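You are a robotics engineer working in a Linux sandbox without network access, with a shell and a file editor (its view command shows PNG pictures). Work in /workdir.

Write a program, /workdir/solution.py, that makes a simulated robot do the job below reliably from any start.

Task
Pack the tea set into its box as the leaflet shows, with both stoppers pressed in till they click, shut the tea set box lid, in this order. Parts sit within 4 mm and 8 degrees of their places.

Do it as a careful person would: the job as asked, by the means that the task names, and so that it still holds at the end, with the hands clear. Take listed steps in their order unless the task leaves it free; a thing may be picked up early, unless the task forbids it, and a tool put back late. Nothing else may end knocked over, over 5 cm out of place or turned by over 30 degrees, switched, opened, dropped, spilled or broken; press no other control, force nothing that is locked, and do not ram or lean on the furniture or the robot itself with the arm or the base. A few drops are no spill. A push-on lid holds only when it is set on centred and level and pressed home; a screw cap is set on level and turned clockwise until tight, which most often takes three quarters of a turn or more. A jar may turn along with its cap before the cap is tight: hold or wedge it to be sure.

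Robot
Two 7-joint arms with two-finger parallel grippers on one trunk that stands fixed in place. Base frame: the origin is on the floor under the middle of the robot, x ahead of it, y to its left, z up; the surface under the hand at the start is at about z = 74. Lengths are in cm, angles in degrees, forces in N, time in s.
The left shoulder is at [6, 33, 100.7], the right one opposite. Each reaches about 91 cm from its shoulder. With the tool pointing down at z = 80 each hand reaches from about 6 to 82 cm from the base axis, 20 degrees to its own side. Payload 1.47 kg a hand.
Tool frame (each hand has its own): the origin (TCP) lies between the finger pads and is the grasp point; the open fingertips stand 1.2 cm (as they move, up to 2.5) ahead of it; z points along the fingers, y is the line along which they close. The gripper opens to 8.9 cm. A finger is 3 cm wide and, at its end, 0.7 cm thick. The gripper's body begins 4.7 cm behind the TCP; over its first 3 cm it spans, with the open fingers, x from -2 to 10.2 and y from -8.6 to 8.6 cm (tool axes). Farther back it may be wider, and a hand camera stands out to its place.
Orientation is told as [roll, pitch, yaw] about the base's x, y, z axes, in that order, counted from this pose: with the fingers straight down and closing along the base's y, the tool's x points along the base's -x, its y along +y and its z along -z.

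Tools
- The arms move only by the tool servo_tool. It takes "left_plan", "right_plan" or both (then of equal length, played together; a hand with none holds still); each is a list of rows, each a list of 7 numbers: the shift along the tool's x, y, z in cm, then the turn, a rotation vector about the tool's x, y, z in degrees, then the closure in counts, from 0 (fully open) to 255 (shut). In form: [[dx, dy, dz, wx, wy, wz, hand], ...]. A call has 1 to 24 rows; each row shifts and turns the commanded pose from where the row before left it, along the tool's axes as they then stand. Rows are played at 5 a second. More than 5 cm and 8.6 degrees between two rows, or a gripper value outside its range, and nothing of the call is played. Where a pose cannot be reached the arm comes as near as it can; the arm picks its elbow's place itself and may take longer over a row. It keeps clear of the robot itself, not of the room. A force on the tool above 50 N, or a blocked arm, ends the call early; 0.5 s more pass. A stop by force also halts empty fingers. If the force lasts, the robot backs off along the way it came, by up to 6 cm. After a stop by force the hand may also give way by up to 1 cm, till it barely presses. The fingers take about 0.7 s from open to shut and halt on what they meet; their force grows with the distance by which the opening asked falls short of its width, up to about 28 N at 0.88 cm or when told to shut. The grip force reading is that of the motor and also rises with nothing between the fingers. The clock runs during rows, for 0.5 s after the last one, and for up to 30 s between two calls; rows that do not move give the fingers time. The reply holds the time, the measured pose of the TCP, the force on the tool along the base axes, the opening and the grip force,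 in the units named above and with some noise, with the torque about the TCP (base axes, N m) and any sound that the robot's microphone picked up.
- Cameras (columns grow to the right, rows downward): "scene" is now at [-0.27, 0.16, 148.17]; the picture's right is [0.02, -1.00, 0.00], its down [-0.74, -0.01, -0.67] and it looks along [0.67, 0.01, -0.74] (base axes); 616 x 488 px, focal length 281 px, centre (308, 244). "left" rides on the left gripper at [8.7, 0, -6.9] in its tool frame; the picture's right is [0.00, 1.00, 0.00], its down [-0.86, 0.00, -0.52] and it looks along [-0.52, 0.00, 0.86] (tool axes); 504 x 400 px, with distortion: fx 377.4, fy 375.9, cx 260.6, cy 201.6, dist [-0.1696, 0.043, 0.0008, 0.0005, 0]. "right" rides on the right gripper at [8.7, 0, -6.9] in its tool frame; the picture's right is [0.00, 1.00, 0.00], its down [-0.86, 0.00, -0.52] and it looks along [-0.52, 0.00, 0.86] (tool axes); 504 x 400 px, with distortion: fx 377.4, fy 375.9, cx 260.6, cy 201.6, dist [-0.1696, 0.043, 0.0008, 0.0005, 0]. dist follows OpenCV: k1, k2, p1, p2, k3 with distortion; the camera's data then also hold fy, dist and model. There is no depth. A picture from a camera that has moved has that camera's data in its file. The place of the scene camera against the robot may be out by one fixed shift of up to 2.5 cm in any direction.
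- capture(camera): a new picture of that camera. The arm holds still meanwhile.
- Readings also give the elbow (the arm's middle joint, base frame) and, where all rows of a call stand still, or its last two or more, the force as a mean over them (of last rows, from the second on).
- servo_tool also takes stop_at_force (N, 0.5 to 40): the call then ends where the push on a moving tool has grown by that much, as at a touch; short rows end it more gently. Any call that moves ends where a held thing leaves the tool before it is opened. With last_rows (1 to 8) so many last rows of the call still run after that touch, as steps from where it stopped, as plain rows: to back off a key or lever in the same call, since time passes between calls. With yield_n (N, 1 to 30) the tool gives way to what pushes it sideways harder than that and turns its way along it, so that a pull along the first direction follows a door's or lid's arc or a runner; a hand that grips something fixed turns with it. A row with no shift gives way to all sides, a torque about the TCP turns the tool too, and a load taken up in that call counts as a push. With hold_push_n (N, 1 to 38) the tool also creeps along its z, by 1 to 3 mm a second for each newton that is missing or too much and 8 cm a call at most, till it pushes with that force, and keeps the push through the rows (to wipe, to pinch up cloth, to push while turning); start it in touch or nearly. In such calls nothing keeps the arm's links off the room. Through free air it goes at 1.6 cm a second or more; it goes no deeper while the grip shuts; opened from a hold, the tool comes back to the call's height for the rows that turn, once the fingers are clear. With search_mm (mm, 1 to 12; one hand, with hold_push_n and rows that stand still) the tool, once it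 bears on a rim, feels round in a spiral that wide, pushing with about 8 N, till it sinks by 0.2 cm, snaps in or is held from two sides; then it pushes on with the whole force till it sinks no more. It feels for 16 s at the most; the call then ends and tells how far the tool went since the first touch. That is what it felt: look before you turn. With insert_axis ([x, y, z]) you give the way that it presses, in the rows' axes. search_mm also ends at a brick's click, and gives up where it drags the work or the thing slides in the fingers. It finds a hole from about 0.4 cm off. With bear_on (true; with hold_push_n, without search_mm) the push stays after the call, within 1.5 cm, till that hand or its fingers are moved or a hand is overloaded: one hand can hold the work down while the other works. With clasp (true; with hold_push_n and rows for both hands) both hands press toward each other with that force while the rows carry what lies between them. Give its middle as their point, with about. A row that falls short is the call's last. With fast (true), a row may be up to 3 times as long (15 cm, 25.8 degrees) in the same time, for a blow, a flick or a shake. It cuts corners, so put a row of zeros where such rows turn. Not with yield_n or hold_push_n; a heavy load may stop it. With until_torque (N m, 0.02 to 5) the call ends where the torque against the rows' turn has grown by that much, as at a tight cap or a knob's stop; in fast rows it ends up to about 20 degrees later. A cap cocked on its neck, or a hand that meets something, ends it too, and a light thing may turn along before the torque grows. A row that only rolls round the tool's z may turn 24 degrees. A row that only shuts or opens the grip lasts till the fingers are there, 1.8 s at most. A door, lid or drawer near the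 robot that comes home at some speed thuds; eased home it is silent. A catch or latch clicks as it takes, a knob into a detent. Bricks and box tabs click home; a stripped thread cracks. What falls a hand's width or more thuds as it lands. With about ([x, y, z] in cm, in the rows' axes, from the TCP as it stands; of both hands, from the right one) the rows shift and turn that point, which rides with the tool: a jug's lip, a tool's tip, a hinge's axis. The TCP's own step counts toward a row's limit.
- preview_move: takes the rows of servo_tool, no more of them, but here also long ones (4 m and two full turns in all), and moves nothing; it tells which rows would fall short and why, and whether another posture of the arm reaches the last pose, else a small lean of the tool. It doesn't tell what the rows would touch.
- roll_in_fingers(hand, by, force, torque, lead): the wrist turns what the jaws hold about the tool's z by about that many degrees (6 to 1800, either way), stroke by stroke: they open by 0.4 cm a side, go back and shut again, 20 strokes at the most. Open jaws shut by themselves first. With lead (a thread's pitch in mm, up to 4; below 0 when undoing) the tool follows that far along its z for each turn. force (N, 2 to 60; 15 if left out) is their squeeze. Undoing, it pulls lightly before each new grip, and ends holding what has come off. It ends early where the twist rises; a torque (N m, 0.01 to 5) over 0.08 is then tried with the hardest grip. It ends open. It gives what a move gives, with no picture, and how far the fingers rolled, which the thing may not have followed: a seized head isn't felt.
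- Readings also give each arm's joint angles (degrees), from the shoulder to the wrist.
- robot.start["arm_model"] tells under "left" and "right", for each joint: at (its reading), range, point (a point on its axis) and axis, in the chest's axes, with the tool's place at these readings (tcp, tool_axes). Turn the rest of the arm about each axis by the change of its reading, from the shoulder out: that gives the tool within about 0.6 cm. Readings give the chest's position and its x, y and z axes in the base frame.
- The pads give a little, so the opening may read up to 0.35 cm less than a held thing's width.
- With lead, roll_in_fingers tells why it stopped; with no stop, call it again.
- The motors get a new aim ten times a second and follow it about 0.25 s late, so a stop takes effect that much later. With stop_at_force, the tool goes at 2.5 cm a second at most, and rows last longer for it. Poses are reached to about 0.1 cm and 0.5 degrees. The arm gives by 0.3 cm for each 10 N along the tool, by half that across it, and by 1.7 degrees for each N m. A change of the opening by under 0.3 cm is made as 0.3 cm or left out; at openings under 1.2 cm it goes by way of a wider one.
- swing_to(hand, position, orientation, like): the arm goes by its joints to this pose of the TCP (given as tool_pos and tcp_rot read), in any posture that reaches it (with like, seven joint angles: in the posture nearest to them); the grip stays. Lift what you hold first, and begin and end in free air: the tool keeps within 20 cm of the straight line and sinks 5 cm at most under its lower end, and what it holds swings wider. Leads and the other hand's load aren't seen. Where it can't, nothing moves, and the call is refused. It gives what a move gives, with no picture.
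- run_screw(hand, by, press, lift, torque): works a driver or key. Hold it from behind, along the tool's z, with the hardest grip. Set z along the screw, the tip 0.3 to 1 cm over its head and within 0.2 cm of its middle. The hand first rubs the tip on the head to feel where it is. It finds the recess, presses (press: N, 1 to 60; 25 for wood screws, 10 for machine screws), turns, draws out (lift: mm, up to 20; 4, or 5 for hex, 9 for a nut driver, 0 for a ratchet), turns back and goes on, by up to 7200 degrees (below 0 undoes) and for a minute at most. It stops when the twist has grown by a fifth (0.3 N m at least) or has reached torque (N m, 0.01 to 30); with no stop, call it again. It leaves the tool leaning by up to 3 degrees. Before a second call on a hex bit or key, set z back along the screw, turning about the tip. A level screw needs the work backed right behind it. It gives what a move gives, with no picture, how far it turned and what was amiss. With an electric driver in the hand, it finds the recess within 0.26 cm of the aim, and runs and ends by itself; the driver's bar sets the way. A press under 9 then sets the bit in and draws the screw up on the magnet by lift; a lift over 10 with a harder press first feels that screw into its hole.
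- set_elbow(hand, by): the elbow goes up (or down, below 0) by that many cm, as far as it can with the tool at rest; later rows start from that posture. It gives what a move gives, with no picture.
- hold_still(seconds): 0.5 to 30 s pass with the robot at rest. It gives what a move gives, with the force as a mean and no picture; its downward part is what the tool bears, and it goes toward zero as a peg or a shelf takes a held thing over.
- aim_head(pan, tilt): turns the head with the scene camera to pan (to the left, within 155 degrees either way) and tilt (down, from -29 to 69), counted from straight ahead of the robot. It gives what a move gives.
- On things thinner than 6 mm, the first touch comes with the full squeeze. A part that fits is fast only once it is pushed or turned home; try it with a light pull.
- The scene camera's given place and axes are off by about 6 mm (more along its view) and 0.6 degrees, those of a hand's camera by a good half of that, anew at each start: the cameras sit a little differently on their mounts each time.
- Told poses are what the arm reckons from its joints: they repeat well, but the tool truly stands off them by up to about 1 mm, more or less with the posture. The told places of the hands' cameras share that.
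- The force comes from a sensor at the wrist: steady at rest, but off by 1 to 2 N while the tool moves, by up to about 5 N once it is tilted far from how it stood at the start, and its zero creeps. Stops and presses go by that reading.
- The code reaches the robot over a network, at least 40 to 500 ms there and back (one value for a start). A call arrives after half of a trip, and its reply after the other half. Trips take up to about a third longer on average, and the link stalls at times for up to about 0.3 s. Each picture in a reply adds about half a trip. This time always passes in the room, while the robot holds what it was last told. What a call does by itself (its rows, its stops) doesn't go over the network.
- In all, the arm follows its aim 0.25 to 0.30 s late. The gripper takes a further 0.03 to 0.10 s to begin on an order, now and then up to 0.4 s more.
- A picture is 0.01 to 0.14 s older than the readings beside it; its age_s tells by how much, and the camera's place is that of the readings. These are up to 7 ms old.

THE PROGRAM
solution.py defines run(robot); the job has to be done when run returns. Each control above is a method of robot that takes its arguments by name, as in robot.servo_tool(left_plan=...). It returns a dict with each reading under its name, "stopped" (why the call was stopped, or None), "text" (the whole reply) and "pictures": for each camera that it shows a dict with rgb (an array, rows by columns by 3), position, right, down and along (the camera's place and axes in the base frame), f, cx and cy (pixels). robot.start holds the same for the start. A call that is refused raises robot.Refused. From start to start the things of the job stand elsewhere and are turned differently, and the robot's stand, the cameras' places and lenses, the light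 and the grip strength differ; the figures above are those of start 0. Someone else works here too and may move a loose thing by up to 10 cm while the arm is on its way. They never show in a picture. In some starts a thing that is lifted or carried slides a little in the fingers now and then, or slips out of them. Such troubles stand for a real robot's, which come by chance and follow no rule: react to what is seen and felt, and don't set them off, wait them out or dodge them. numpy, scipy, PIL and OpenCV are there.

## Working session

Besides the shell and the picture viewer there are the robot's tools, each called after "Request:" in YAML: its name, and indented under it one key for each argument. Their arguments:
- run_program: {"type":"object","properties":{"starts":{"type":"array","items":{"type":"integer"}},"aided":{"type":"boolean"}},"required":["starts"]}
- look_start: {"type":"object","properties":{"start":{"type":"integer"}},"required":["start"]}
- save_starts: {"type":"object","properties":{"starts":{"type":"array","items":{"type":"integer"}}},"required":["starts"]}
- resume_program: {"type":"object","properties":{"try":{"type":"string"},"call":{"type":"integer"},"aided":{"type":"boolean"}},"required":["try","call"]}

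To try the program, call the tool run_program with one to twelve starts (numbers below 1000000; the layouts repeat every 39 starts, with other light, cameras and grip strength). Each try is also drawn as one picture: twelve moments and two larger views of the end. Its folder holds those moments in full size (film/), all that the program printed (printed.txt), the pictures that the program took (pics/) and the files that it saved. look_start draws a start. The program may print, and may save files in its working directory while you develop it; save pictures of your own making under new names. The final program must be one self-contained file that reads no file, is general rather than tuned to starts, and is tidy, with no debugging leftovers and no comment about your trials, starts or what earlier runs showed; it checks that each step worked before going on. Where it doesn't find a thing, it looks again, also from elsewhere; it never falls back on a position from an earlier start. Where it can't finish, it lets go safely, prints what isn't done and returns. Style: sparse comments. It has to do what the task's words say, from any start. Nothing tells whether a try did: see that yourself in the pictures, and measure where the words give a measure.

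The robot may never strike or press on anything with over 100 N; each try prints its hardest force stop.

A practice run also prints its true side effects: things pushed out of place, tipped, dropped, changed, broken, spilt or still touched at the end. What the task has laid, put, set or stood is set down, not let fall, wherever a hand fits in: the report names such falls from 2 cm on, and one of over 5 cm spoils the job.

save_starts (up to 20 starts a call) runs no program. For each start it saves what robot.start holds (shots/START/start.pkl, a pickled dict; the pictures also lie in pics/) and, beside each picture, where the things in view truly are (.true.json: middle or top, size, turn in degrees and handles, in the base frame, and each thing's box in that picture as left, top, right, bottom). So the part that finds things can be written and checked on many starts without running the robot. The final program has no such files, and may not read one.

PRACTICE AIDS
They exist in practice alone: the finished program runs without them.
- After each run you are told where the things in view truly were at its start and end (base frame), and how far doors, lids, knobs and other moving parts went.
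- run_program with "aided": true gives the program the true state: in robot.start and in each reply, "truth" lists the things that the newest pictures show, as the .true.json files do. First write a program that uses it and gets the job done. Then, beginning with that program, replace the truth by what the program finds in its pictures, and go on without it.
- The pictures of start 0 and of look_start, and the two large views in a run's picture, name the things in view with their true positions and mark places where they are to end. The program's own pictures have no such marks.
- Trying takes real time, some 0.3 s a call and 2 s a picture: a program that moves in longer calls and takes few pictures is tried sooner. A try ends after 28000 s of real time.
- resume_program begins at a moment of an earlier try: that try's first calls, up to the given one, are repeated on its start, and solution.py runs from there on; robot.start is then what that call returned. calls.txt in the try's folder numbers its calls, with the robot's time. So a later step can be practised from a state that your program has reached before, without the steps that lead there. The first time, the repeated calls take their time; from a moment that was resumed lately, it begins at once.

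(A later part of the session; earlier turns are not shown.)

```bash
cd /workdir; sed -n 1,300p src/f_plan.py
```

```text
# ---------------------------------------------------------------- planning

LEANS = (0, 20, 70, 90)     # at which a toppled part is let go, the first that can be reached
PRECARIOUS = 6              # the cost of a hold from which the lid may slip
TILTS = np.array([0, 12, 24, 36, 48, 60, -12.0])
TRUNK = np.array([(x, y, z, 8) for x, y in ((6, 33), (6, -33), (2, 0)) for z in (78, 88, 98)], float)


def hand_balls(opening, load):
    """The hand with what it holds, and with the leeway that each of its pieces needs."""
    balls = np.r_[finger_balls(opening), BODY_BALLS]
    balls[:, 3] += np.clip(0.12 * (-1 - balls[:, 2]), 0, 1)
    return np.r_[balls, np.c_[apply(load.pose, load.kind.hull), np.full(len(load.kind.hull), 0.05)]] if load else balls


def grip_state(kind, pose, heading, tilt):
    """Tool states at which the pads bear on the part at the height of its contact."""
    s, c = np.abs(sin(tilt)) + 1e-6, cos(tilt)
    h = np.maximum(kind.contact - kind.tips, 1.2 * s)
    x = np.minimum(h / (2 * s) - 1.5, 0) * np.sign(tilt)
    z = tip_ahead(kind.width) - np.where(h < 3 * s, h / 2, h - 1.5 * s) / c
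    states = np.c_[np.zeros((len(tilt), 3)), heading, tilt]
    R = tool_frame(states)
    return shifted(states, apply(pose, (0, 0, kind.contact)) - R[:, :3, 0] * x[:, None] - R[:, :3, 2] * z[:, None])


@dataclass
class Way:
    """How one arm takes a part and where it brings it."""
    cost: float
    arm: Arm
    take: np.ndarray
    put: np.ndarray
    short: float                # how far over its place the part has to be let go


@dataclass
class LidMove:
    """How one arm leads the lid from one angle to another."""
    cost: float
    arm: Arm
    handle: Handle
    stance: np.ndarray          # heading against the box, and the handle's place across the pad
    angles: np.ndarray
    tilts: np.ndarray
    shy: float = 0              # by how much the fingers stay back, after they touched the lid
    idle: np.ndarray = None     # the force that the free hand reads

    def state(self, box, angle):
        order = np.argsort(self.angles)
        options = np.array([[*self.stance, np.interp(angle, self.angles[order], self.tilts[order])]])
        return self.arm.chain.unwound(backed_off(lid_pinch(box, angle, self.handle, options)[0], self.shy))

    def reversed(self):
        return replace(self, angles=self.angles[::-1], tilts=self.tilts[::-1])


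def pinch(point, heading, width, options):
    """States that have the point just behind the fingertips, for options (turn, place across the pad, tilt)."""
    states = np.c_[np.zeros((len(options), 3)), heading + options[:, 0], options[:, 2]]
    R = tool_frame(states)
    return shifted(states, point - R[:, :3, 0] * options[:, 1:2] - R[:, :3, 2] * (tip_ahead(width) - 0.5))


def lid_pinch(box, angle, handle, options):
    return pinch(apply(lid_frame(box, angle), handle.point), yaw_of(box), handle.width, options)


def upright_tilt(held):
    """The tool's tilt at which a part, given by its pose in the tool frame, stands upright."""
    return np.degrees(np.arctan2(held[0, 2], -held[2, 2]))


def lazy_path(length, passable, budget):
    """A short path from node 0 to node 1, for which only so many edges are tried."""
    length, known = length + 0.8, {}
    while len(known) < budget:
        before, path = dijkstra(length, indices=0, return_predecessors=True)[1], [1]
        while path[0] > 0:
            path.insert(0, int(before[path[0]]))
        if path[0] < 0:
            break
        for i, j in itertools.pairwise(path):
            if (i, j) not in known:
                known[i, j] = passable(i, j)
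            if not known[i, j]:
                for node in (i, j):
                    longer = length[node] > 0.7 * length[i, j]
                    length[node, longer] += 0.05
                    length[longer, node] += 0.05
                length[i, j] = np.inf
                break
        else:
            return path
    return None


@contextmanager
def moved(part, pose):
    was, part.pose = part.pose, pose
    try:
        yield
    finally:
        part.pose = was


class Planner:
    def __init__(self, world, arms):
        self.world, self.arms = world, arms
        self.parked = {arm: arm.balls(arm.posture_at(arm.home)) for arm in arms}
        self.holds = {}         # the arms that hold the lid, with the room they take up
        self.setbacks = []      # (arm, state) at which something went wrong
        self.random = np.random.default_rng(0)

    def robot_balls(self, arm):
        taken = {**self.parked, **self.holds}
        return np.vstack([TRUNK] + [balls for other, balls in taken.items() if other is not arm])

    def hand_room(self, arm, poses, opening, load, ignore=None):
        balls = hand_balls(opening, load)
        return self.world.gaps(apply(poses, balls[:, :3]), balls[:, 3], self.robot_balls(arm), ignore)

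    def link_room(self, arm, joints, lenience=0):
        other_arm = self.robot_balls(arm)[len(TRUNK):] - [0, 0, 0, lenience]
        return self.world.gaps(*arm.chain.balls(joints), other_arm) - 1

    def room(self, arm, states, opening, load=None, ignore=None, least=0.0):
        """The clearance at each state, negative where it collides or is out of reach."""
        gap = self.hand_room(arm, tool_frame(states), opening, load, ignore)
        free = np.flatnonzero(gap > least)
        if len(free):
            joints, reached = arm.chain.solve(states[free])
            gap[free] = np.where(reached, np.minimum(gap[free], self.link_room(arm, joints)), -1)
        return gap

    def route(self, arm, goal):
        """Postures from where the arm is to the goal, with a free swing from each to the next."""
        ends = np.array([arm.state, arm.chain.unwound(goal)])
        stops = [arm.posture, arm.posture_at(ends[1])]

        def clearance(joints, poses):
            return np.minimum(self.hand_room(arm, poses, arm.opening, arm.load), self.link_room(arm, joints, 2.5))

        end_poses = np.array([stop[1] for stop in stops])
        slack, margin = clearance(np.array([stop[0] for stop in stops]), end_poses) - 0.15, 1.5

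        def needed(poses):
            away = norm(((poses[:, None] - end_poses) * [4, 4, 4, 1]).reshape(len(poses), 2, 16))
            return np.minimum((slack + 0.15 * away).min(1), margin)

        def clear(a, b):
            joints, poses = arm.chain.sweep(a, b)
            path = poses[:, :3, 3]
            return (norm(path - np.linspace(path[0], path[-1], len(path))).max() < 17
                    and path[:, 2].min() > min(path[0, 2], path[-1, 2]) - 4
                    and (clearance(joints, poses) > needed(poses)).all())

        def free(a, b):
            legs = arm.chain.legs(a, b)
            return legs if legs and all(map(clear, [a] + legs, legs)) else None

        if legs := free(*stops):
            return legs
        lid = cuboid(lid_frame(self.world.box, self.world.angle),
                     (-HALF_X - 5, HALF_X + 5), (-9, 2 * HALF_Y + 4), (0, LID_DEPTH))
        loaded = arm.load is not None
        for count, shyness, margin in ((150, 0.1, 1.5), (300, 0.03, 1.5), (0, 0, 1.2), (300, 0, 0.8), (500, 0, 0.8)):
            states = np.vstack([self.waypoints(ends, count, loaded), *([] if loaded else arm.trail[-12:])])
            states = states[self.room(arm, states, arm.opening, arm.load) > needed(tool_frame(states))]
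            nodes = stops + list(zip(arm.chain.solve(states)[0], tool_frame(states)) if len(states) else ())
            joints, places = np.array([node[0] for node in nodes]), np.r_[ends, states][:, :3]
            length = np.abs(joints[:, None] - joints).max(2) + 0.02 * norm(places[:, None] - places)
            length += 20 * ~np.array([in_sight(place, places, [lid]) for place in places])
            # A load is carried low, where a slip does least harm.
            height = np.maximum(places[:, 2] - ends[0, 2] - 1, 0) * shyness * loaded
            length *= 1 + height[:, None] + height
            if path := lazy_path(length, lambda i, j: free(nodes[i], nodes[j]), 300 + count):
                return [leg for i, j in zip(path, path[1:]) for leg in arm.chain.legs(nodes[i], nodes[j])]
        raise Mishap('no free way for the hand')

    def waypoints(self, ends, count, level):
        share = self.random.random((count, 1))
        turned = np.clip(share + self.random.normal(0, 0.6, (count, 1)), 0, 1)
        nodes = ends[0] + np.c_[share, share, share, turned, turned] * (ends[1] - ends[0])
        noise = self.random.normal(size=(count, 5)) * self.random.choice([3, 8, 18], (count, 1))
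        noise[:, 2] = np.abs(noise[:, 2]) * self.random.choice([0.2, 1.3], count)
        nodes += noise * [1, 1, 1, 2, 0 if level else 1]
        near = [move for end in ends for d in (1.5, 3, 5, 9, 15, 24, 34)
                for move in (shifted(end, UP * d), backed_off(end, d))]
        return np.r_[nodes[nodes[:, 0] > 24], near]

    def misgivings(self, arm, states):
        return 3 * sum(norm((states - state) * [1, 1, 1, 0.1, 0.15]) < 3.5
                       for other, state in self.setbacks if other is arm)

    def grips(self, arm, part, pose, may_drop):
        """For each heading and tilt: the tool state, its cost, and how far it has to stay above."""
        kind = part.kind
        options = grid(list(kind.askew), TILTS)
        states = arm.chain.unwound(grip_state(kind, pose, yaw_of(pose) + options[:, 0], options[:, 1]))
        cost, short = np.repeat([*kind.askew.values()], len(TILTS)) + 0.0, np.zeros(len(states))
        for height in (HOVER, 2.5, 1.2, 0.9, 0.6, 0.3, 0):
            alive = np.flatnonzero(np.isfinite(cost) & (short == 0))
            if len(alive):
                lifted = shifted(states[alive], UP * height)
                gap = self.room(arm, lifted, part.gape, ignore=part)
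                if height < 1:
                    gap = np.minimum(gap, self.hand_room(arm, tool_frame(lifted), kind.width, None, part))
                stop = (gap <= 0.08) & (height < 1) & may_drop
                short[alive[stop]] = height + 0.3
                cost[alive] += np.where(stop | (gap > 0.08), -0.25 * np.clip(gap, 0, 1.5), np.inf)
        wrist = norm(backed_off(states, 24.7)[:, :3] - arm.chain.shoulder)
        twist = np.abs(states[:, 3] - arm.chain.azimuth(states))
        cost += (0.025 * np.abs(options[:, 1]) + 2 * short + 0.08 * np.maximum(wrist - 58, 0)
                 + 0.02 * np.maximum(twist - 130, 0))
        cost += np.inf if part.toppled or self.world.overhung(kind, pose) else self.misgivings(arm, states)
        shape = (-1, len(TILTS))
        return states.reshape(*shape, 5), cost.reshape(shape), short.reshape(shape)

    def way(self, part, target, arms):
        """The best way to bring the part to the target pose in one grip, or None."""
        kind, ways = part.kind, []
        askew = np.array(list(kind.askew))
        mismatch = np.where(wrap(askew[:, None] - askew, kind.period or 15) == 0, 0, np.inf)
        for arm in arms:
            takes, taking, shy = self.grips(arm, part, part.pose, not self.world.on_table(part.at))
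            if np.isfinite(taking).any():
                puts, putting, short = self.grips(arm, part, target, kind not in STOPPERS)
                if kind is SCOOP and self.world.in_box(target[:3, 3]):
                    putting[(short > 0) | (TILTS > 24)] = np.inf
                away = np.abs(takes - arm.state)
                at_home = norm(arm.state - arm.home) < 5
                taking += 0.002 * away[..., 3] + 0.3 * (away[..., 3:].max(-1) > 8) + 0.4 * at_home
                turning = np.abs(takes[:, None, :, 3] - puts[..., 3])
                cost = taking[:, None] + putting + mismatch[..., None] + 0.003 * turning
                a, b, t = np.unravel_index(cost.argmin(), cost.shape)
                if np.isfinite(cost[a, b, t]):
                    take, put = shifted(takes[a, t], UP * shy[a, t]), shifted(puts[b, t], UP * shy[a, t])
                    ways.append(Way(cost[a, b, t], arm, take, put, max(short[b, t] - shy[a, t], 0)))
        return min(ways, key=lambda way: way.cost, default=None)

    def taking_cost(self, part, arms):
        return min(self.grips(arm, part, part.pose, False)[1].min() for arm in arms)

    def staging(self, part, arms, seat, shunned=None):
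        """A place on the table to which these arms can bring the part, and from which it can be packed."""
        world = self.world
        takers = [arm for arm in arms if self.taking_cost(part, [arm]) < np.inf]
        spots = [spot for spot in world.free_spots(part) if takers and not (shunned and shunned.crowded_from(spot))]
        for spot, turn in itertools.product(spots, range(0, part.kind.period or 1, 45)):
            target = frame(spot, yaw_of(world.box) + turn)
            if all(norm(state[:2] - spot[:2]) > 4 for _, state in self.setbacks) and self.way(part, target, takers):
                with self.supposing(LID_OPEN, {}), moved(part, target):
                    if self.way(part, world.seat_pose(seat), self.arms):
                        return target
        return None

    def righting(self, part, arms):
        """The best way to set a toppled part on its foot or else to lay it within reach, or None."""
        kind, axis = part.kind, part.pose[:3, 2]
        options = grid(range(0, 360, 180 if norm(axis[:2]) > 0.15 else 30), (-0.9, 0, 0.9), np.arange(-42, 70, 6))
        grips = pinch(apply(part.pose, UP * kind.belly), bearing(axis), part.width, options)
        places = np.array([(*spot, heading) for spot in self.world.free_spots(part) for heading in range(0, 360, 30)])

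        def costs(arm, states, slack):
            gap = np.minimum(*(self.room(arm, shifted(states, UP * h), part.gape, ignore=part) for h in (slack, HOVER)))
            return np.where(gap > 0.1, self.misgivings(arm, states) - np.minimum(gap, 1), np.inf)

        for lean in LEANS if len(places) and part.toppled else ():
            ways = []
            for arm in arms:
                takes = arm.chain.unwound(grips)
                takings = costs(arm, takes, 0) + np.abs(options[:, 1]) + 0.02 * np.abs(takes[:, 4] - 12)
                for take, taking in zip(takes, takings):
                    held = inverse(tool_frame(take)) @ part.pose
                    tilt = upright_tilt(held) - np.copysign(lean, upright_tilt(held))
                    if taking < np.inf and -44 < tilt < 70 and taking < 1 + min((way.cost for way in ways), default=9):
                        puts = np.c_[0 * places[:, :3], places[:, 3], np.full(len(places), tilt)]
                        poses = tool_frame(puts) @ held
                        body = apply(poses, kind.body[::4])
                        foot = np.c_[body.mean(1)[:, :2], body[..., 2].min(1)]
                        puts = arm.chain.unwound(shifted(puts, places[:, :3] - foot))
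                        outward = (poses[:, :2, 2] * (places[:, :2] - arm.chain.shoulder[:2])).sum(1)
                        cost = (taking + costs(arm, puts, 0.6) + 0.02 * abs(tilt - 12) + 0.05 * outward
                                + norm((puts - take)[:, :4] * [0.04, 0.04, 0, 0.008])
                                + np.linspace(0, 1.5, len(places)))
                        ways += [Way(cost.min(), arm, take, puts[cost.argmin()], 0)] * bool(cost.min() < np.inf)
            if ways:
                return min(ways, key=lambda way: way.cost)
        return None

    def towing(self, part, arms):
        """For a scoop that lies across the reach: an arm, and the states in which its shut fingers tow it.

        They hook one end round, or, where they cannot get behind it, stroke it nearer by its top.
        """
        def unhindered(poses):
            middle = apply(poses, grid(np.linspace(-4.5, 4.5, 5), [0], [2.5]))
```

```bash
cd /workdir; sed -n 300,416p src/f_plan.py; cat dev/replay.py; cat dev/resume.py
```

```text
            middle = apply(poses, grid(np.linspace(-4.5, 4.5, 5), [0], [2.5]))
            return poses[np.minimum.accumulate(self.world.gaps(middle, np.full(5, 1.2), TRUNK, part)) > 0]

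        if part.kind is not SCOOP or self.world.overhung(SCOOP, part.pose):
            return None
        options = []
        for end, arm in itertools.product((1, -1), arms):
            far = np.sign(part.pose[:3, 1] @ (part.at - arm.chain.shoulder))
            turns = [frame((-5 * end, 0, 0), -far * end * a) @ frame((5 * end, 0, 0)) for a in range(0, 56, 5)]
            poses, costs = unhindered(part.pose @ np.array(turns)), []
            for pose in poses:
                with moved(part, pose):
                    costs.append(min(self.taking_cost(part, [arm]), 5))
            hook = apply(poses, [(4 * end, 2 * far, 1.5)])[:, 0]
            paths = [(np.mean(costs[last - 2:last + 2]) + 0.1 * last, hook[:last + 1], 1.15)
                     for last in range(3, len(poses)) if costs[last] < 5]
            if len(unhindered(part.pose[None] @ frame((0, -2.2 * far, 0)))):
                paths.append((9, apply(part.pose, [(4 * end, (0.8 - d) * far, 1.5) for d in range(5)]), 0.7))
            for cost, path, dip in paths:
                if (states := self.towing_states(part, arm, path, dip)) is not None:
                    options.append((cost + self.misgivings(arm, states[1]), arm, states))
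        return min(options, key=lambda option: option[0])[1:] if options else None

    def towing_states(self, part, arm, path, dip):
        """States that lower the near face of the shut fingers onto the path and lead it along, or None."""
        tilts, path = np.arange(14, 53, 2), np.r_[path[:1] + UP * HOVER, path]
        face = np.c_[0 * tilts - 1.5, 0 * tilts, tip_ahead(0) - dip / cos(tilts)]
        for swivel in (0, 20, -20, 40, -40):
            states = np.c_[np.zeros((len(tilts), 3)), 0 * tilts + bearing(part.at - arm.chain.shoulder) + swivel, tilts]
            touch = apply(tool_frame(states), face[:, None])[:, 0]
            states = np.array([shifted(states, point - touch) for point in path])
            free = self.room(arm, states.reshape(-1, 5), 0, ignore=part).reshape(len(path), -1) > 0.1
            choice = np.where(free, np.abs(tilts - 34), np.inf).argmin(1)
            if free.any(1).all() and np.abs(np.diff(tilts[choice])).max() < 7:
                return states[np.arange(len(path)), choice]
        return None

    @contextmanager
    def supposing(self, angle, holds):
        before = self.world.angle, self.holds
        self.world.angle, self.holds = angle, holds
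        try:
            yield
        finally:
            self.world.angle, self.holds = before

    def lid_move(self, arm, handle, start, end, holds, upward=False):
        """The best way to lead the lid down, or up, by this handle, or None; at the start other arms may hold it."""
        tilts, angles = np.arange(-20, 91, 4), np.linspace(start, end, min(10, 1 + (start - end) // 4))
        options = grid((90,) if handle.follows else (90, -90), handle.places, tilts)
        change = np.abs(tilts[:, None] - tilts - 4 * handle.follows)
        places = options[:, 1].reshape(-1, len(tilts))
        history, costs = [], np.tile(places**4 + 15 / handle.point[1], (2, 1))
        for angle in angles:
            states = arm.chain.unwound(lid_pinch(self.world.box, angle, handle, options))
            with self.supposing(angle, holds if angle == start else {}):
                gap = self.room(arm, states, handle.gape)
                if angle in (start, end):
                    gap[self.room(arm, backed_off(states, HOVER), handle.gape) < 0.1] = -1
            reach = np.maximum(norm(backed_off(states, 24.7)[:, :3] - arm.chain.shoulder) - 58, 0)
            here = 0.015 * reach + 1.5 * np.maximum(0.5 - gap, 0) + self.misgivings(arm, states)
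            here = np.tile(np.where(gap > 0.12, here, np.inf).reshape(places.shape), (2, 1))
            if not handle.follows:
                # The tab pivots where it first crosses the pad's edge. If that is a side edge, it must not get in
                # line with the fingers, or it slips off. Either condition is kept by one half of the rows.
                across, _, along = (lid_frame(self.world.box, angle)[:3, 1] @ tool_frame(states)[:, :3, :3]).T
                sideways = np.abs(options[:, 1] + 0.5 * across / np.minimum(along, -0.05)) > 1.25
                in_line = across * np.sign(options[:, 1]) > -0.3
                sideways &= angle == (end if upward else start)
                here += PRECARIOUS * np.r_[sideways, in_line].reshape(here.shape)
            total = costs[:, None, :] + np.where(change < 13, (0.02 if handle.follows else 0.003) * change**2, np.inf)
            history.append(total.argmin(2))
            costs = total.min(2) + here
            if not np.isfinite(costs).any():
                return None
        row, column = np.unravel_index(costs.argmin(), costs.shape)
        columns = [column]
        for choice in history[:0:-1]:
            columns.insert(0, choice[row, columns[0]])
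        return LidMove(costs.min(), arm, handle, options[row * len(tilts) % len(options), :2], angles, tilts[columns])

    def standoff(self, arm, state, opening):
        """The state backed off from the lid, farther where that leaves more room for a swing."""
        states = np.array([backed_off(state, distance) for distance in (HOVER, HOVER + 3)])
        return states[np.minimum(self.room(arm, states, opening), 1.5).argmax()]

    def taken_up(self, move, back=0):
        """The room that the arm takes up at the end of its move."""
        state = backed_off(move.state(self.world.box, move.angles[-1]), back)
        return {move.arm: move.arm.balls(move.arm.posture_at(state))}

    def lid_moves(self, arms, end, upward=False):
        """Moves after which one of these arms has the lid at this angle by its tab; upward, to be played backward.

        Where the tab of the open lid is too far off, the other arm first brings it nearer by the lid's side.
        """
        plans = [[move] for arm in arms if (move := self.lid_move(arm, TAB, LID_OPEN, end, {}, upward))]
        pairs = itertools.permutations(self.arms)
        for (helper, arm), side, angle in itertools.product(pairs, LID_SIDES, (92, 84, 68, 60)):
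            if arm in arms and all(len(plan) > 1 or plan[0].cost > PRECARIOUS for plan in plans):
                first = self.lid_move(helper, side, LID_OPEN, angle, {})
                if second := first and self.lid_move(arm, TAB, angle, end, self.taken_up(first), upward):
                    joints = arm.posture_at(second.state(self.world.box, angle))[0]
                    with self.supposing(angle, self.taken_up(first, HOVER)):
                        second.cost -= min(self.link_room(arm, joints[None])[0], 0)
                    plans.append([first, second])
        return min(plans, key=lambda plan: sum(move.cost for move in plan), default=[])

    def lowerings(self):
        """Ways to get the lid out of the way: its moves, the angle, and the arm that holds it there."""
        for arm in self.arms:
            plans = [moves for angle in (20, 45) if (moves := self.lid_moves([arm], angle))]
            if all(len(moves) > 1 for moves in plans):
                by_side = [[move] for side in LID_SIDES if (move := self.lid_move(arm, side, LID_OPEN, 68, {}))]
                plans = sorted(by_side, key=lambda moves: moves[0].cost)[:1] + plans
            for moves in plans:
                yield moves, moves[-1].angles[-1], self.taken_up(moves[-1])
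import os
# rebuild the planner's state at a call of a run
from pics import *
import re,os
K={k.name:k for k in KINDS}
class Fake:
    def __init__(s,st): s.start=st
def state_at(run,call):
    d=glob.glob(f'/workdir/runs/{run}*')[0];s=int(d.split('start')[1]);P=pics(run);p=[q for q in P if q['n']<=call][-1]
    pk=Packer(Fake(pickle.load(open(f'/workdir/shots/{s%39}/start.pkl','rb'))));w=pk.world
    sc=next(q for q in (pics(os.environ['BASE']) if 'BASE' in os.environ else P) if q['side']=='scene');w.box=P[min(11,len(P)-1)]['box'];scene=View(sc['pic'],np.median(View(sc['pic']).tone[...,:2],(0,1)))
    b=find_box(scene)[0];scene.pose=frame(w.box[:3,3]-b[:3,3])@scene.told;w.furnish(scene);w.box=p['box'];w.angle=p['angle']
    w.parts=[Part(K[k],T,seat=None if i is None else SEATS[i],trust=1) for k,T,i in p['parts']]
    m=np.load(d+'/map.npz');w.seen,w.bare,w.clutter=m['seen'],m['bare'],m['clutter']
    for l in open(d+'/trace.txt'):
        m=re.match(r'(\d+) \d+ ([lr]) \S+ \d+ \[(.*?)\] \[(.*?)\] F .* o (\S+) .* J \[(.*?)\]',l)
        if m and int(m[1])<=call:
            a=pk.arms[m[2]=='r'];f=lambda t:[float(x) for x in t.split()];r=dict(a.reading)
            r.update({a.side+'_tool_pos':f(m[3]),a.side+'_tcp_rot':f(m[4]),a.side+'_opening':float(m[5]),a.side+'_joint angles':f(m[6])});a.reading=r;a.opening=float(m[5]);a.aimed=a.pose
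    return pk,P
# resume.py RUN CALL [BODY.py]: solution.py that takes up the state of that moment
from replay import *
import sys,base64,zlib
run_,call=sys.argv[1],int(sys.argv[2]);pk,P=state_at(run_,call);w=pk.world
s=int(run_.split('start')[1]);st=pickle.load(open(f'/workdir/shots/{s%39}/start.pkl','rb'))
last={h:[p for p in P if p['side']==h and (p['n']<=call or 'calibrate' not in p['who'])][-1] for h in SIDES}
last={h:([p for p in P if p['side']==h and p['eye'].any()] or [last[h]])[0] for h in SIDES}
p=[q for q in P if q['n']<=call][-1]
sc=next(q for q in (pics(os.environ['BASE']) if 'BASE' in os.environ else P) if q['side']=='scene');b=find_box(View(sc['pic'],np.median(View(sc['pic']).tone[...,:2],(0,1))))[0]
D=dict(model=st['arm_model'],world={k:getattr(w,k) for k in 'box angle standing room front left leaflet seen bare clutter'.split()},parts=p['parts'],
  arms={h:(last[h]['eye'],last[h]['balance']) for h in SIDES},head=P[min(11,len(P)-1)]['box'][:3,3]-b[:3,3])
text='''
import pickle, base64, zlib
_D = pickle.loads(zlib.decompress(base64.b64decode(%r)))
def _restore(pk):
    K = {k.name: k for k in KINDS}
    pk.world.__dict__.update(_D['world']); pk.head_error = _D['head']
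    pk.world.parts = [Part(K[k], T, {K[k]: 100}, 1.0, 10, 1, None if i is None else SEATS[i]) for k, T, i in _D['parts']]
    for a in pk.arms:
        a.eye, a.balance = _D['arms'][a.side]; a.wide_view = a.look(); a.opening = OPEN if a.read('opening') > 8.7 else float(a.read('opening'))
    pk.arms[0].wide_view.covered[:] = pk.arms[1].wide_view.covered[:] = _open_cover(pk.arms[0])
def _open_cover(a):
    v = a.wide_view.but(covered=0 * a.wide_view.covered); b = finger_balls(OPEN); v.cover_balls(apply(a.pose, b[:, :3]), b[:, 3] + 0.15); return v.covered
Packer.prepare = _restore
_run1 = run
def run(robot):
    robot.start.setdefault('arm_model', _D['model'])
    %s
'''%(base64.b64encode(zlib.compress(pickle.dumps(D))),'_run1(robot)' if len(sys.argv)<4 else 'pk = Packer(robot); pk.prepare(); body(pk, pk.world, robot)')
open('/workdir/solution.py','w').write(SRC+text+(open(sys.argv[3]).read() if len(sys.argv)>3 else '')+open('trace.py').read())
```

```bash
cd /workdir; grep -n "class Part" -A75 src/a_models.py; grep -n "SIDE_RESTS" -B1 -A3 src/a_models.py; cd dev; sh tr.sh 073_start261 440 640 170 | head -90
```

```text
332:class Part:
333-    kind: Kind
334-    pose: np.ndarray
335-    votes: dict = field(default_factory=dict)
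336-    trust: float = 0            # how sure it is that it stands there
337-    weight: float = 0           # how well its place was seen
338-    turn_weight: float = 0      # how well its turn was seen
339-    seat: Seat = None
340-
341-    @property
342-    def sure(self):
343-        return self.trust > 0.5 or self.seat is not None
344-
345-    @property
346-    def turn_seen(self):
347-        return self.turn_weight > 2.7 or not len(self.kind.marks)
348-
349-    @property
350-    def at(self):
351-        return self.pose[:3, 3]
352-
353-    @property
354-    def toppled(self):
355-        return lean_of(self.pose) > 12
356-
357-    @property
358-    def width(self):
359-        return 2 * self.kind.radius if self.toppled else self.kind.width
360-
361-    @property
362-    def gape(self):
363-        return min(self.width + LEEWAY, OPEN)
364-
365-    def crowded_from(self, place):
366-        return norm(place - self.at) < self.kind.extent + 9
367-
368-    def turn_to(self, yaw, weight):
369-        """Take in a sighting of its turn: one that agrees is averaged in, a clearer one replaces it."""
370-        turn = wrap(yaw - yaw_of(self.pose), self.kind.period)
371-        if abs(turn) < 8 and weight > 0:
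372-            turn *= weight**2 / (weight**2 + self.turn_weight**2)
373-        elif weight <= self.turn_weight:
374-            return
375-        self.pose, self.turn_weight = self.pose @ frame(turn=turn), max(weight, self.turn_weight)
376-
377-    def columns(self):
378-        """The room that it takes up, as upright cylinders (middle of the top, radius)."""
379-        if not self.toppled:
380-            return [(apply(self.pose, (x, 0, top)), r) for x, r, _, top in self.kind.columns]
381-        points = apply(self.pose, self.kind.body)
382-        top = np.r_[points[:, :2].mean(0), points[:, 2].max()]
383-        return [(top, norm((points - top)[:, :2]).max())]
263-# Leans at which a part that has fallen may come to rest, besides upright and upside down.
264:SIDE_RESTS = {WHITE_CADDY: [90], BLACK_CADDY: [90], PITCHER: [96], REST: [92], PET: [98], POT_LID: [134],
265-              WHITE_STOPPER: [47, 90], BLACK_STOPPER: [47, 90]}
266-FAINT = {BLACK_CADDY: 1.35, BLACK_STOPPER: 1.12, POT: 1.15}    # makes up for edges that hardly show
267-
440 749 l go>swing_along>swing 0 [53.8 61.15 85.06] [-0.2 -16.7 -147.1] F [-0.1 -1.1 0.1] o 5.29 0.1 
441 751 l go>swing_along>swing 0 [71.14 26.72 81.69] [-0.1 -12.2 -164.9] F [0.2 -1.7 -0.2] o 5.29 0.0 
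442 PIC 80 left reach_for>look>look
 judge [('black stopper', 0.4, 1.0, [0.33, -0.01])]
 ## reach_for ('black stopper', ([71.07, 26.69, 74.]), 0, 'left', ([71.49, 26.8 , 77.71, 15. , -12.]), ([49.11, 22.16, 82.8 , 63.79, -12.]), (0.0), None)
443 753 l take>align>line 3 [71.48 26.83 80.66] [0. -12.1 -164.9] F [0. -1. 0.5] o 5.29 0.0 
444 755 l pack>take>line 7 [71.45 26.81 77.71] [0. -12.1 -164.9] F [0.1 -1.1 0.2] o 5.29 0.0 
445 756 l pack>take>grip 1 [71.45 26.81 77.74] [0. -12.1 -164.9] F [0.2 -1. 1.] o 3.91 21.5 
446 758 l pack>take>line 5 [71.46 26.82 81.68] [0. -12.1 -164.9] F [-0.1 -1.2 0.1] o 2.99 0.1 STOP row 5 (left hand): the held thing left the tool; the commanded pose is 
!! Setback: lifting the black stopper was stopped: STOP row 5 (left hand): the held thing left the tool; the commanded pose is now the measured one
447 760 l recover>seek>line 6 [71.46 26.8 86.72] [0. -12. -164.9] F [-0.1 -1.2 -0.2] o 2.99 0.1 
448 762 l go>swing_along>swing 0 [72.44 35.95 89.55] [-0.1 -1.4 -170.1] F [0. -1.6 0.1] o 2.99 0.1 
449 763 l go>swing_along>swing 0 [72.75 27.13 97.24] [-0.3 15. -164.7] F [-0.1 -1.5 0.] o 2.99 0.0 
450 765 l travel>go>grip 1 [72.75 27.18 97.28] [-0.2 15. -164.7] F [-0.2 -1.3 -0.1] o 8.88 0.0 
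451 PIC 81 left close_up>look>look
452 767 l go>swing_along>swing 0 [71.86 33.29 95.45] [-0.1 15.6 164.1] F [0.2 -1.1 0.3] o 8.88 0.0 
453 769 l go>swing_along>swing 0 [70.94 39.08 94.39] [0. 16.5 132.9] F [-0.3 -0.9 0.2] o 8.88 0.0 
454 771 l go>swing_along>swing 0 [68.69 35.7 86.62] [0. 30.9 133.7] F [-0.1 -1.4 0.] o 8.88 0.2 
455 PIC 82 left close_up>look>look
456 772 l go>swing_along>swing 0 [69.61 39.45 87.24] [0.2 31.5 147.4] F [-0.4 -1.2 0.2] o 8.88 0.0 
457 775 l go>swing_along>swing 0 [70.75 37.14 86.73] [0. 23.7 176.9] F [-0.3 -1.3 0.2] o 8.88 0.0 
458 777 l go>swing_along>swing 0 [72.38 37.61 87.18] [0. 15.5 -145.9] F [-0.2 -1.2 0.3] o 8.88 0.0 
459 778 l go>swing_along>swing 0 [71.79 36.76 87.01] [-0.2 7.9 -110.3] F [0.2 -1.1 0.] o 8.88 0.1 
460 780 l go>swing_along>swing 0 [70.81 35.06 87.05] [0. -0.1 -75.6] F [0. -1. 0.2] o 8.88 0.1 
461 PIC 83 left close_up>look>look
462 782 l go>swing_along>swing 0 [72.05 34.95 87.12] [0. -0.2 -109.4] F [-0.1 -1.1 0.] o 8.88 0.0 
463 PIC 84 left close_up>look>look
 ## fit_fallen any_way_up black stopper True match 0.34 lean 90 dir 92 [69.12 33.54 76.05] from [71.34 32.9 74.] views 3
 ## note missing | extra 
 ## seek ('black stopper', ([71.08, 26.72, 77.94]), [])
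464 785 l travel>go>grip 1 [72.04 34.95 87.13] [0. -0.2 -109.3] F [-0.1 -1.3 0.] o 5.29 0.1 
465 787 l go>swing_along>swing 0 [69. 35.49 81.54] [-0.2 -36. -88.4] F [-0.3 -1. 0.] o 5.29 0.2 
466 788 l take>align>line 2 [69.06 35.55 80.63] [-0.1 -36. -88.5] F [0.1 -1.2 0.5] o 5.29 0.0 
467 791 l <genexpr>>stage>take>line 8 [69.06 35.55 77.54] [-0.1 -36. -88.5] F [-0.4 -1.1 0.2] o 5.29 0.1 
468 792 l <genexpr>>stage>take>grip 1 [69.07 35.43 77.56] [-0.1 -36. -88.5] F [-0.2 -0.8 0.7] o 3.08 0.2 
469 793 l <genexpr>>stage>take>grip 1 [69.07 35.43 77.56] [-0.1 -36. -88.5] F [-0.1 -0.8 0.4] o 5.29 0.1 
470 795 l take>give_way>line 6 [69.05 35.41 81.53] [-0.1 -36. -88.5] F [0.1 -0.9 0.] o 5.29 0.1 
!! Setback: the fingers missed the black stopper
471 797 l go>swing_along>swing 0 [64.18 39.15 90.23] [0. 0. -102.8] F [-0.2 -1.5 0.] o 5.29 0.1 
472 798 l travel>go>grip 1 [64.17 39.14 90.21] [0. 0. -102.8] F [-0.2 -1.5 0.] o 8.88 0.1 
473 PIC 85 left <genexpr>>survey>look>look
 ## note missing black stopper | extra 
474 801 l go>swing_along>swing 0 [67.17 40.87 90.] [0.2 13.4 -142.3] F [-0.3 -1.2 0.] o 8.88 0.1 
475 803 l go>swing_along>swing 0 [68.72 43.99 90.99] [0. 27.2 -178.1] F [0. -1.6 0.1] o 8.88 0.1 
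476 805 l go>swing_along>swing 0 [66.16 42.26 87.05] [0. 35.1 163.3] F [0. -1.5 0.3] o 8.88 0.1 
477 806 l go>swing_along>swing 0 [64.75 40.71 84.73] [0.3 43.2 149.6] F [0.1 -1.1 0.5] o 8.88 0.0 
478 808 l go>swing_along>swing 0 [66.77 35.55 86.66] [-0.3 60.1 122.7] F [-0.5 -0.5 0.4] o 8.88 0.1 
479 PIC 86 left <genexpr>>survey>look>look
 ## note missing black stopper | extra 
480 810 l go>swing_along>swing 0 [70.39 39.06 87.47] [0.3 45.4 127.4] F [-0.3 -1.2 -0.1] o 8.88 0.2 
481 812 l go>swing_along>swing 0 [75.16 43.56 90.56] [0.1 30.8 138.4] F [-0.3 -1.1 0.4] o 8.88 0.0 
482 PIC 87 left <genexpr>>survey>look>look
 ## note missing black stopper | extra 
483 815 l go>swing_along>swing 0 [49.98 33.32 90.6] [-0.2 30.9 121.] F [0.1 -0.7 0.2] o 8.88 0.1 
484 PIC 88 left <genexpr>>survey>look>look
 ## note missing black stopper | extra 
485 817 l go>swing_along>swing 0 [30.8 20.7 98.62] [-0.4 30.9 77.8] F [-0.1 -1.1 0.1] o 8.88 0.0 
486 PIC 89 left <genexpr>>survey>look>look
 ## note missing black stopper | extra 
487 820 l go>swing_along>swing 0 [33.35 34.61 104.79] [0.1 20.5 131.] F [0.1 -1. 0.1] o 8.88 0.1 
488 822 l go>swing_along>swing 0 [27.97 48.01 112.01] [-0.2 10. -170.] F [0. -1.4 -0.1] o 8.88 0.0 
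489 824 r go>swing_along>swing 0 [34.7 -15.98 98.57] [0. 31. -127.9] F [-1.4 0.3 0.3] o 4.97 0.1 
490 826 r travel>go>grip 1 [34.66 -16. 98.64] [0.1 30.9 -127.5] F [-0.8 0.4 0.4] o 8.83 0.2 
491 PIC 90 right <genexpr>>survey>look>look
 ## note missing black stopper | extra 
492 830 r go>swing_along>swing 0 [27.96 -48.07 112.02] [-0.3 10.1 170.] F [-0.1 0.7 0.5] o 8.83 0.1 
493 831 l go>swing_along>swing 0 [41.07 46.95 110.51] [-0.1 22.3 162.6] F [-0.5 -0.9 0.3] o 8.88 0.1 
494 833 l go>swing_along>swing 0 [52.85 46.36 106.73] [0. 35. 144.2] F [-1.1 -1.2 0.2] o 8.88 0.0 
495 835 l go>swing_along>swing 0 [71.47 46.68 86.62] [0.1 60. 130.8] F [-0.1 -1.5 0.] o 8.88 0.2 
496 PIC 91 left <genexpr>>survey>look>look
 ## note missing black stopper | extra 
497 837 l go>swing_along>swing 0 [69.47 30.34 86.65] [-0.1 59.8 92.9] F [-0.2 -1.1 0.4] o 8.88 0.0 
498 PIC 92 left <genexpr>>survey>look>look
 ## note missing black stopper | extra 
499 839 l go>swing_along>swing 0 [65.48 51.28 86.66] [-0.6 60. 96.9] F [-0.4 -1.3 0.] o 8.88 0.0 
500 PIC 93 left <genexpr>>survey>look>look
 ## note missing black stopper | extra 
501 841 l go>swing_along>swing 0 [60.3 53.15 100.19] [-0.3 47.4 115.5] F [-0.6 -1.2 0.6] o 8.88 0.0 
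502 843 l go>swing_along>swing 0 [49.88 51.61 108.1] [0.1 34.9 136.1] F [-0.9 -1.3 0.2] o 8.88 0.0 
503 845 l go>swing_along>swing 0 [39.07 49.02 111.27] [0.3 22.3 159.4] F [-0.3 -1.8 0.3] o 8.88 0.1 
504 846 l go>swing_along>swing 0 [27.99 48.03 112.02] [0. 10. -170.] F [-0.3 -1.1 0.1] o 8.88 0.1 
505 848 r go>swing_along>swing 0 [47.18 -32.73 102.9] [-0.3 20.2 -158.5] F [-0.3 0.7 0.3] o 8.83 0.0 
506 850 r go>swing_along>swing 0 [49. -14.45 90.59] [0.1 30.8 -140.5] F [-0.5 0.5 0.6] o 8.83 0.0 
507 PIC 94 right <genexpr>>survey>look>look
 ## note missing black stopper | extra 
508 853 r go>swing_along>swing 0 [32.52 -2.59 92.03] [0.1 24.3 -143.3] F [-0.4 0.7 0.3] o 8.83 0.2 
509 855 r go>swing_along>swing 0 [27.25 0.07 90.57] [0.2 31. -165.5] F [-0.3 1. 1.2] o 8.83 0.0 
510 PIC 95 right <genexpr>>survey>look>look
 ## note missing black stopper | extra 
511 858 r travel>go>grip 1 [27.26 0.06 90.57] [0.2 31. -165.5] F [-0.4 0.9 1.1] o 4.83 0.1 
```

```bash
cd /workdir/dev; sh tr.sh 073_start261 580 720 150 | grep -v "swing_along" | head -50; cat > x1.py <<'E'
from replay import *
import time
pk,P=state_at('073_start261',605)
w=pk.world;pl=pk.planner
print(w.box[:3,3],yaw_of(w.box),w.angle)
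for p in w.loose(): print(p.kind.name,p.at.round(2),lean_of(p.pose), apply(inverse(w.box),p.at))
part=w.loose(BLACK_STOPPER)[0]
print(len(w.free_spots(part)),[s[:2] for s in w.free_spots(part)])
t=time.time();way=pl.righting(part,pk.arms);print(way,time.time()-t)
E
./py x1.py
```

```text
580 970 l raise_lid>swing_lid>lead_lid 3 [44.68 7.78 101.1] [0.1 28. -176.1] F [-0.7 -2.3 -0.3] o 3.2 21.7 
581 972 l raise_lid>swing_lid>lead_lid 3 [47.74 8. 102.11] [0.1 28.1 -176.1] F [-1.6 0.7 1.5] o 3.2 21.9 
582 973 l raise_lid>swing_lid>lead_lid 3 [50.82 8.21 102.71] [0.2 28.1 -176.2] F [-0.7 -0.9 0.6] o 3.2 22.4 
583 974 l raise_lid>swing_lid>lead_lid 3 [54.06 8.42 102.86] [0.3 28. -176.2] F [-1. -1.4 0.6] o 3.2 22.4 
584 976 l raise_lid>swing_lid>lead_lid 3 [57.22 8.62 102.6] [0.1 28.1 -176.1] F [0. -0.7 1.8] o 3.2 22.4 
585 977 l raise_lid>swing_lid>lead_lid 3 [60.37 8.83 101.88] [0.2 28.1 -176.2] F [-0.3 -0.8 1.2] o 3.2 22.6 
586 978 l swing_lid>let_lid_go>grip 1 [60.36 8.83 101.87] [0.2 28.1 -176.2] F [-0.5 -1.1 0.4] o 4.88 0.0 
587 980 l swing_lid>let_lid_go>line 5 [58.43 8.67 105.45] [0.2 28.1 -176.2] F [-0.6 -1.3 0.4] o 4.88 0.1 
588 PIC 103 left sight_lid>look>look
 settle box agree 0.87 d [0.03 0.07 0.] rot [0. 0. -0.13]
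 ## follow_lid 108.0 108.0 [43.84 7.69] -86.5
592 992 l travel>go>grip 1 [69.78 32.6 86.61] [-0.1 31.2 115.6] F [-0.4 -0.8 0.1] o 8.88 0.1 
593 PIC 104 left close_up>look>look
595 PIC 105 left close_up>look>look
597 PIC 106 left close_up>look>look
 ## fit_fallen any_way_up black stopper True match 0.66 lean 180 dir 22 [68.94 32.92 75.1] from [71.47 29.13 74.] views 3
 ## note missing | extra 
600 PIC 107 left survey>look>look
 ## note missing | extra 
!! Setback: the black stopper cannot be reached
!! Setback: the black stopper cannot be reached
!! Setback: the black stopper cannot be reached
!! Setback: the black stopper cannot be reached
!! Setback: the black stopper cannot be reached
606 1043 r travel>go>grip 1 [60.83 -24.26 81.3] [0.2 0. 134.9] F [-0.3 0.4 0.] o 7.15 0.1 
607 PIC 108 right reach_for>look>look
 judge [('strainer', 0.83, 1.0, [0.1, 0.04])]
 ## reach_for ('strainer', ([60.89, -24.25, 74.]), 0, 'right', ([60.89, -24.25, 77.3 , -45. , 0.]), ([50.21, 1.97, 82.39, -41.46, 0.]), (0.0), ('true'
608 1045 r take>align>line 3 [60.83 -24.24 80.24] [0.2 0. 134.9] F [0.1 0.3 0.2] o 7.15 0.0 
609 1048 r pack>take>line 7 [60.87 -24.24 77.27] [0.2 0. 134.9] F [0.1 0.3 0.] o 7.15 0.1 
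610 1050 r pack>take>grip 1 [60.87 -24.23 77.29] [0.2 0. 134.9] F [0.1 0.4 0.] o 5.75 27.7 
611 1052 r pack>take>line 6 [60.88 -24.21 81.3] [0.2 0. 134.9] F [0.1 0.4 0.] o 5.75 27.2 
616 PIC 109 right sight_load>look>look
 sight_load strainer agree 0.73 d [-0.11 0.1 0.03] rot [0.07 1.11 0.]
 <genexpr> strainer agree 0.63 d [-0.06 0.05 0.] rot [-0.08 -0.88 0.]
 <genexpr> strainer agree 0.81 d [0. 0.01 -0.01] rot [0.01 -0.37 0.]
 <genexpr> strainer agree 0.60 d [0.03 0.01 0.17] rot [0.05 0.78 0.]
 <genexpr> strainer agree 0.63 d [-0.01 -0.02 -0.02] rot [-0.05 0.25 0.]
 <genexpr> strainer agree 0.68 d [0.04 -0.01 -0.04] rot [-0.04 0.09 0.]
 settle box agree 0.95 d [0.11 0.08 -0.05] rot [0. 0. 0.19]
617 1062 r put>align>line 4 [50.32 1.73 83.77] [0. 0.8 138.6] F [-0.1 0.4 0.1] o 5.75 27.5 
618 1064 r put>feel_down>line 7 [50.33 1.78 82.51] [0. 0.8 138.6] F [-0.1 0.7 0.] o 5.75 27.5 
 ## feel_down (None, (-0.0))
619 1066 r put>press_home>line 2 [50.32 1.78 82.32] [0. 0.8 138.6] F [-0.1 0.4 -0.1] o 5.75 27.6 
620 1067 r release>let_go>grip 1 [50.32 1.78 82.33] [0. 0.8 138.6] F [-0.4 0.5 0.2] o 7.15 0.0 
621 1068 r release>let_go>line 5 [50.32 1.76 86.36] [0. 0.8 138.6] F [-0.2 0.5 0.] o 7.15 0.1 
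622 PIC 110 right sits_well>look>look
 settle box agree 0.94 d [-0. 0.01 -0.03] rot [0. 0. -0.04]
 measure strainer agree 0.77 d [0.07 0.13 0.02] rot [-1.21 1. 0.]
 ## sits_well ('strainer', True, ([0.07, 0.13, 0.02, -1.21, 1. , 0.]), ('true', [0.11, 0.21, -0.03], 'yaw', 0, 'tilt', 0, 'box', [-0.04, 0.02]))
[43.84  7.69 74.1 ] -86.46293057670944 108
lid rest [ 42.1 -19.6  74. ] 0.0 [27.13 -3.42 -0.1 ]
cup [23.14  4.16 74.  ] 0.0 [  2.24 -20.88  -0.1 ]
pot lid [37.1 36.8 74. ] 0.0 [-29.48  -4.94  -0.1 ]
cup [ 23.06 -12.06  74.  ] 0.0 [ 18.42 -21.96  -0.1 ]
cup [ 28.26 -35.29  74.  ] 0.0 [ 41.94 -18.2   -0.1 ]
strainer [ 60.79 -24.29  74.  ] 0.0 [32.96 14.94 -0.1 ]
cup [42.36 47.59 74.  ] 0.0 [-39.92   0.98  -0.1 ]
cup [27.61 34.06 74.  ] 0.0 [-27.32 -14.58  -0.1 ]
scoop [ 50.25 -38.91  74.  ] 0.0 [46.9   3.52 -0.1 ]
tea pet [24.69 48.76 74.  ] 0.0 [-42.18 -16.58  -0.1 ]
cup [55.07 35.86 74.  ] 0.0 [-27.43  12.94  -0.1 ]
black stopper [68.94 32.92 76.2 ] 180.0 [-23.64  26.6    2.1 ]
14 [array([55., 45.]), array([47., 38.]), array([34., 44.]), array([ 53., -19.]), array([25., -4.]), array([ 47., -26.]), array([ 35., -21.]), array([ 26., -20.]), array([ 38., -30.]), array([63., 38.]), array([25., 41.]), array([ 41., -39.]), array([24., 28.]), array([24., 18.])]
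None 0.781252384185791
```

```bash
cd /workdir/dev; grep -n "STOPPER" ../src/a_models.py | head -20; grep -n "class Kind" -A62 ../src/a_models.py; cat >> x1.py <<'E'
kind,axis=part.kind,part.pose[:3,2]
print('belly',kind.belly,kind.radius,part.width,part.gape,tip_ahead(part.width),tip_ahead(part.gape))
options = grid(range(0, 360, 30), (-0.9, 0, 0.9), np.arange(-42, 70, 6))
grips = pinch(apply(part.pose, UP * kind.belly), bearing(axis), part.width, options)
arm=pk.arms[0];takes=arm.chain.unwound(grips)
g0=pl.room(arm,takes,part.gape,ignore=part);g1=pl.room(arm,shifted(takes,UP*4),part.gape,ignore=part)
for o,t,a,b in zip(options,takes,g0,g1):
    if min(a,b)>0.0: print(o,t.round(1),round(a,2),round(b,2),round(upright_tilt(inverse(tool_frame(t))@part.pose)))
E
./py x1.py | tail -70
```

```text
262:STOPPERS = WHITE_STOPPER, BLACK_STOPPER = stopper('white'), stopper('black')
265:              WHITE_STOPPER: [47, 90], BLACK_STOPPER: [47, 90]}
266:FAINT = {BLACK_CADDY: 1.35, BLACK_STOPPER: 1.12, POT: 1.15}    # makes up for edges that hardly show
284:         Seat(WHITE_STOPPER, (0, 0, 4.2), host=WHITE_CADDY), Seat(BLACK_STOPPER, (0, 0, 4.2), host=BLACK_CADDY),
165:class Kind:
166-    name: str
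167-    colour: str
168-    profile: list               # (radius, height) from the foot up
169-    width: float                # between the pads
170-    tips: float                 # height of the fingertips over the foot
171-    contact: float              # height at which the pads bear
172-    heart: tuple                # (radius, height, colour) of a telling patch on top
173-    rings: list = ()            # (radius, height) of edges inside the silhouette
174-    marks: np.ndarray = None    # edges that show how it is turned
175-    period: int = 0             # turn after which it looks the same, 0 if round
176-    askew: dict = None          # the cost of each allowed heading of the grip against its x axis
177-    lobes: list = ()            # (x, radius, foot, top) of what stands out from the body
178-    cloud: np.ndarray = None
179-    tubes: list = ()
180-
181-    def __post_init__(self):
182-        self.r, self.z = np.array(self.profile, float).T
183-        self.radius, self.height = self.r.max(), self.z.max()
184-        self.askew = self.askew or dict.fromkeys(range(0, 360, 15), 0)
185-        self.round, self.belly = self.cloud is None, self.z[self.r == self.radius].max()
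186-        self.body = np.vstack([circle(r, z, 56) for r, z in self.profile]) if self.round else self.cloud
187-        # The upright walls of the black glaze mirror the table, so only what lies above them shows.
188-        self.cloud = self.body[self.body[:, 2] >= self.belly * (self.colour == 'black')]
189-        self.patch = ('hollow', self.height) if self.heart[2] == 'hollow' else (self.colour, self.cloud[:, 2].mean())
190-        self.inner = np.concatenate([NO_EDGES] + [outline(circle(r, z)) for r, z in self.rings])
191-        self.marks = NO_EDGES if self.marks is None else self.marks
192-        self.columns = np.array([(0, self.radius, 0, self.height), *self.lobes])
193-        self.hull = np.vstack([circle(r, z, 8, (x, 0)) for x, r, *ends in self.columns for z in ends] + [(0, 0, 0)])
194-        self.extent = np.abs(self.hull[:, 0]).max()
195-
196-
197-def pot_tubes():
198-    """Middle line and radius of the handle and of the spout."""
199-    a = np.linspace(60, 275, 24)
200-    handle = np.c_[-4.1 + 1.23 * cos(a), 0 * a, 2.88 + 1.32 * sin(a), 0 * a + 0.42]
201-    return [handle, np.linspace((3.45, 0, 3.75, 0.78), (3.95, 0, 4.45, 0.36), 5)]
202-
203-
204-def pitcher_marks():
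205-    """The outer and the inner edge of the rim, with the lip."""
206-    a = np.arange(-180, 180, 4)
207-    ring, (outer, inner) = np.c_[-cos(a), -sin(a)], np.exp(-(a[:, None] / [[[17.7]], [[15.5]]])**2)
208-    return np.r_[outline(np.c_[ring * (2.62 + 0.49 * outer), 0 * a + 5.12]),
209-                 outline(np.c_[ring * (2.25 + 0.72 * inner), 5.06 + 0.39 * inner][::-1])]
210-
211-
212-def pet_marks():
213-    corners = [(1.42, 0, 2.7), (0.8, 0.46, 2.75), (0.54, 0.54, 2.75), (0.46, 0.8, 2.75)]
214-    return outline(np.vstack([apply(frame(turn=a), corners) for a in range(0, 360, 90)]), 0.3)
215-
216-
217-def scoop_edges():
218-    """The edges of the scoop's two ends, and the inner ones of its rims."""
219-    a, ends = np.linspace(8, 172, 13), (-5.5, 5.5)
220-    return np.concatenate(
221-        [outline(np.c_[0 * a + x, r * cos(a), 1.5 - r * sin(a)], closed=False) for x in ends for r in (1.22, 1.49)] +
222-        [outline([(x, 1.22 * side, 1.5), (x, 1.5 * side, 1.5)], 0.15, False) for x in ends for side in (1, -1)] +
223-        [outline([(x, 1.22 * side, 1.5) for x in ends], 0.8, False) for side in (1, -1)])
224-
225-
226-def caddy(colour):
227-    return Kind(f'{colour} caddy', colour, [(2.0, 0), (2.67, 0.67), (2.77, 1.0), (2.77, 3.3), (2.73, 3.56),
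[43.84  7.69 74.1 ] -86.46293057670944 108
lid rest [ 42.1 -19.6  74. ] 0.0 [27.13 -3.42 -0.1 ]
cup [23.14  4.16 74.  ] 0.0 [  2.24 -20.88  -0.1 ]
pot lid [37.1 36.8 74. ] 0.0 [-29.48  -4.94  -0.1 ]
cup [ 23.06 -12.06  74.  ] 0.0 [ 18.42 -21.96  -0.1 ]
cup [ 28.26 -35.29  74.  ] 0.0 [ 41.94 -18.2   -0.1 ]
strainer [ 60.79 -24.29  74.  ] 0.0 [32.96 14.94 -0.1 ]
cup [42.36 47.59 74.  ] 0.0 [-39.92   0.98  -0.1 ]
cup [27.61 34.06 74.  ] 0.0 [-27.32 -14.58  -0.1 ]
scoop [ 50.25 -38.91  74.  ] 0.0 [46.9   3.52 -0.1 ]
tea pet [24.69 48.76 74.  ] 0.0 [-42.18 -16.58  -0.1 ]
cup [55.07 35.86 74.  ] 0.0 [-27.43  12.94  -0.1 ]
black stopper [68.94 32.92 76.2 ] 180.0 [-23.64  26.6    2.1 ]
14 [array([55., 45.]), array([47., 38.]), array([34., 44.]), array([ 53., -19.]), array([25., -4.]), array([ 47., -26.]), array([ 35., -21.]), array([ 26., -20.]), array([ 38., -30.]), array([63., 38.]), array([25., 41.]), array([ 41., -39.]), array([24., 28.]), array([24., 18.])]
None 0.7988719940185547
belly 1.97 2.05 4.1 5.3 2.3913953488372095 2.2239534883720933
```

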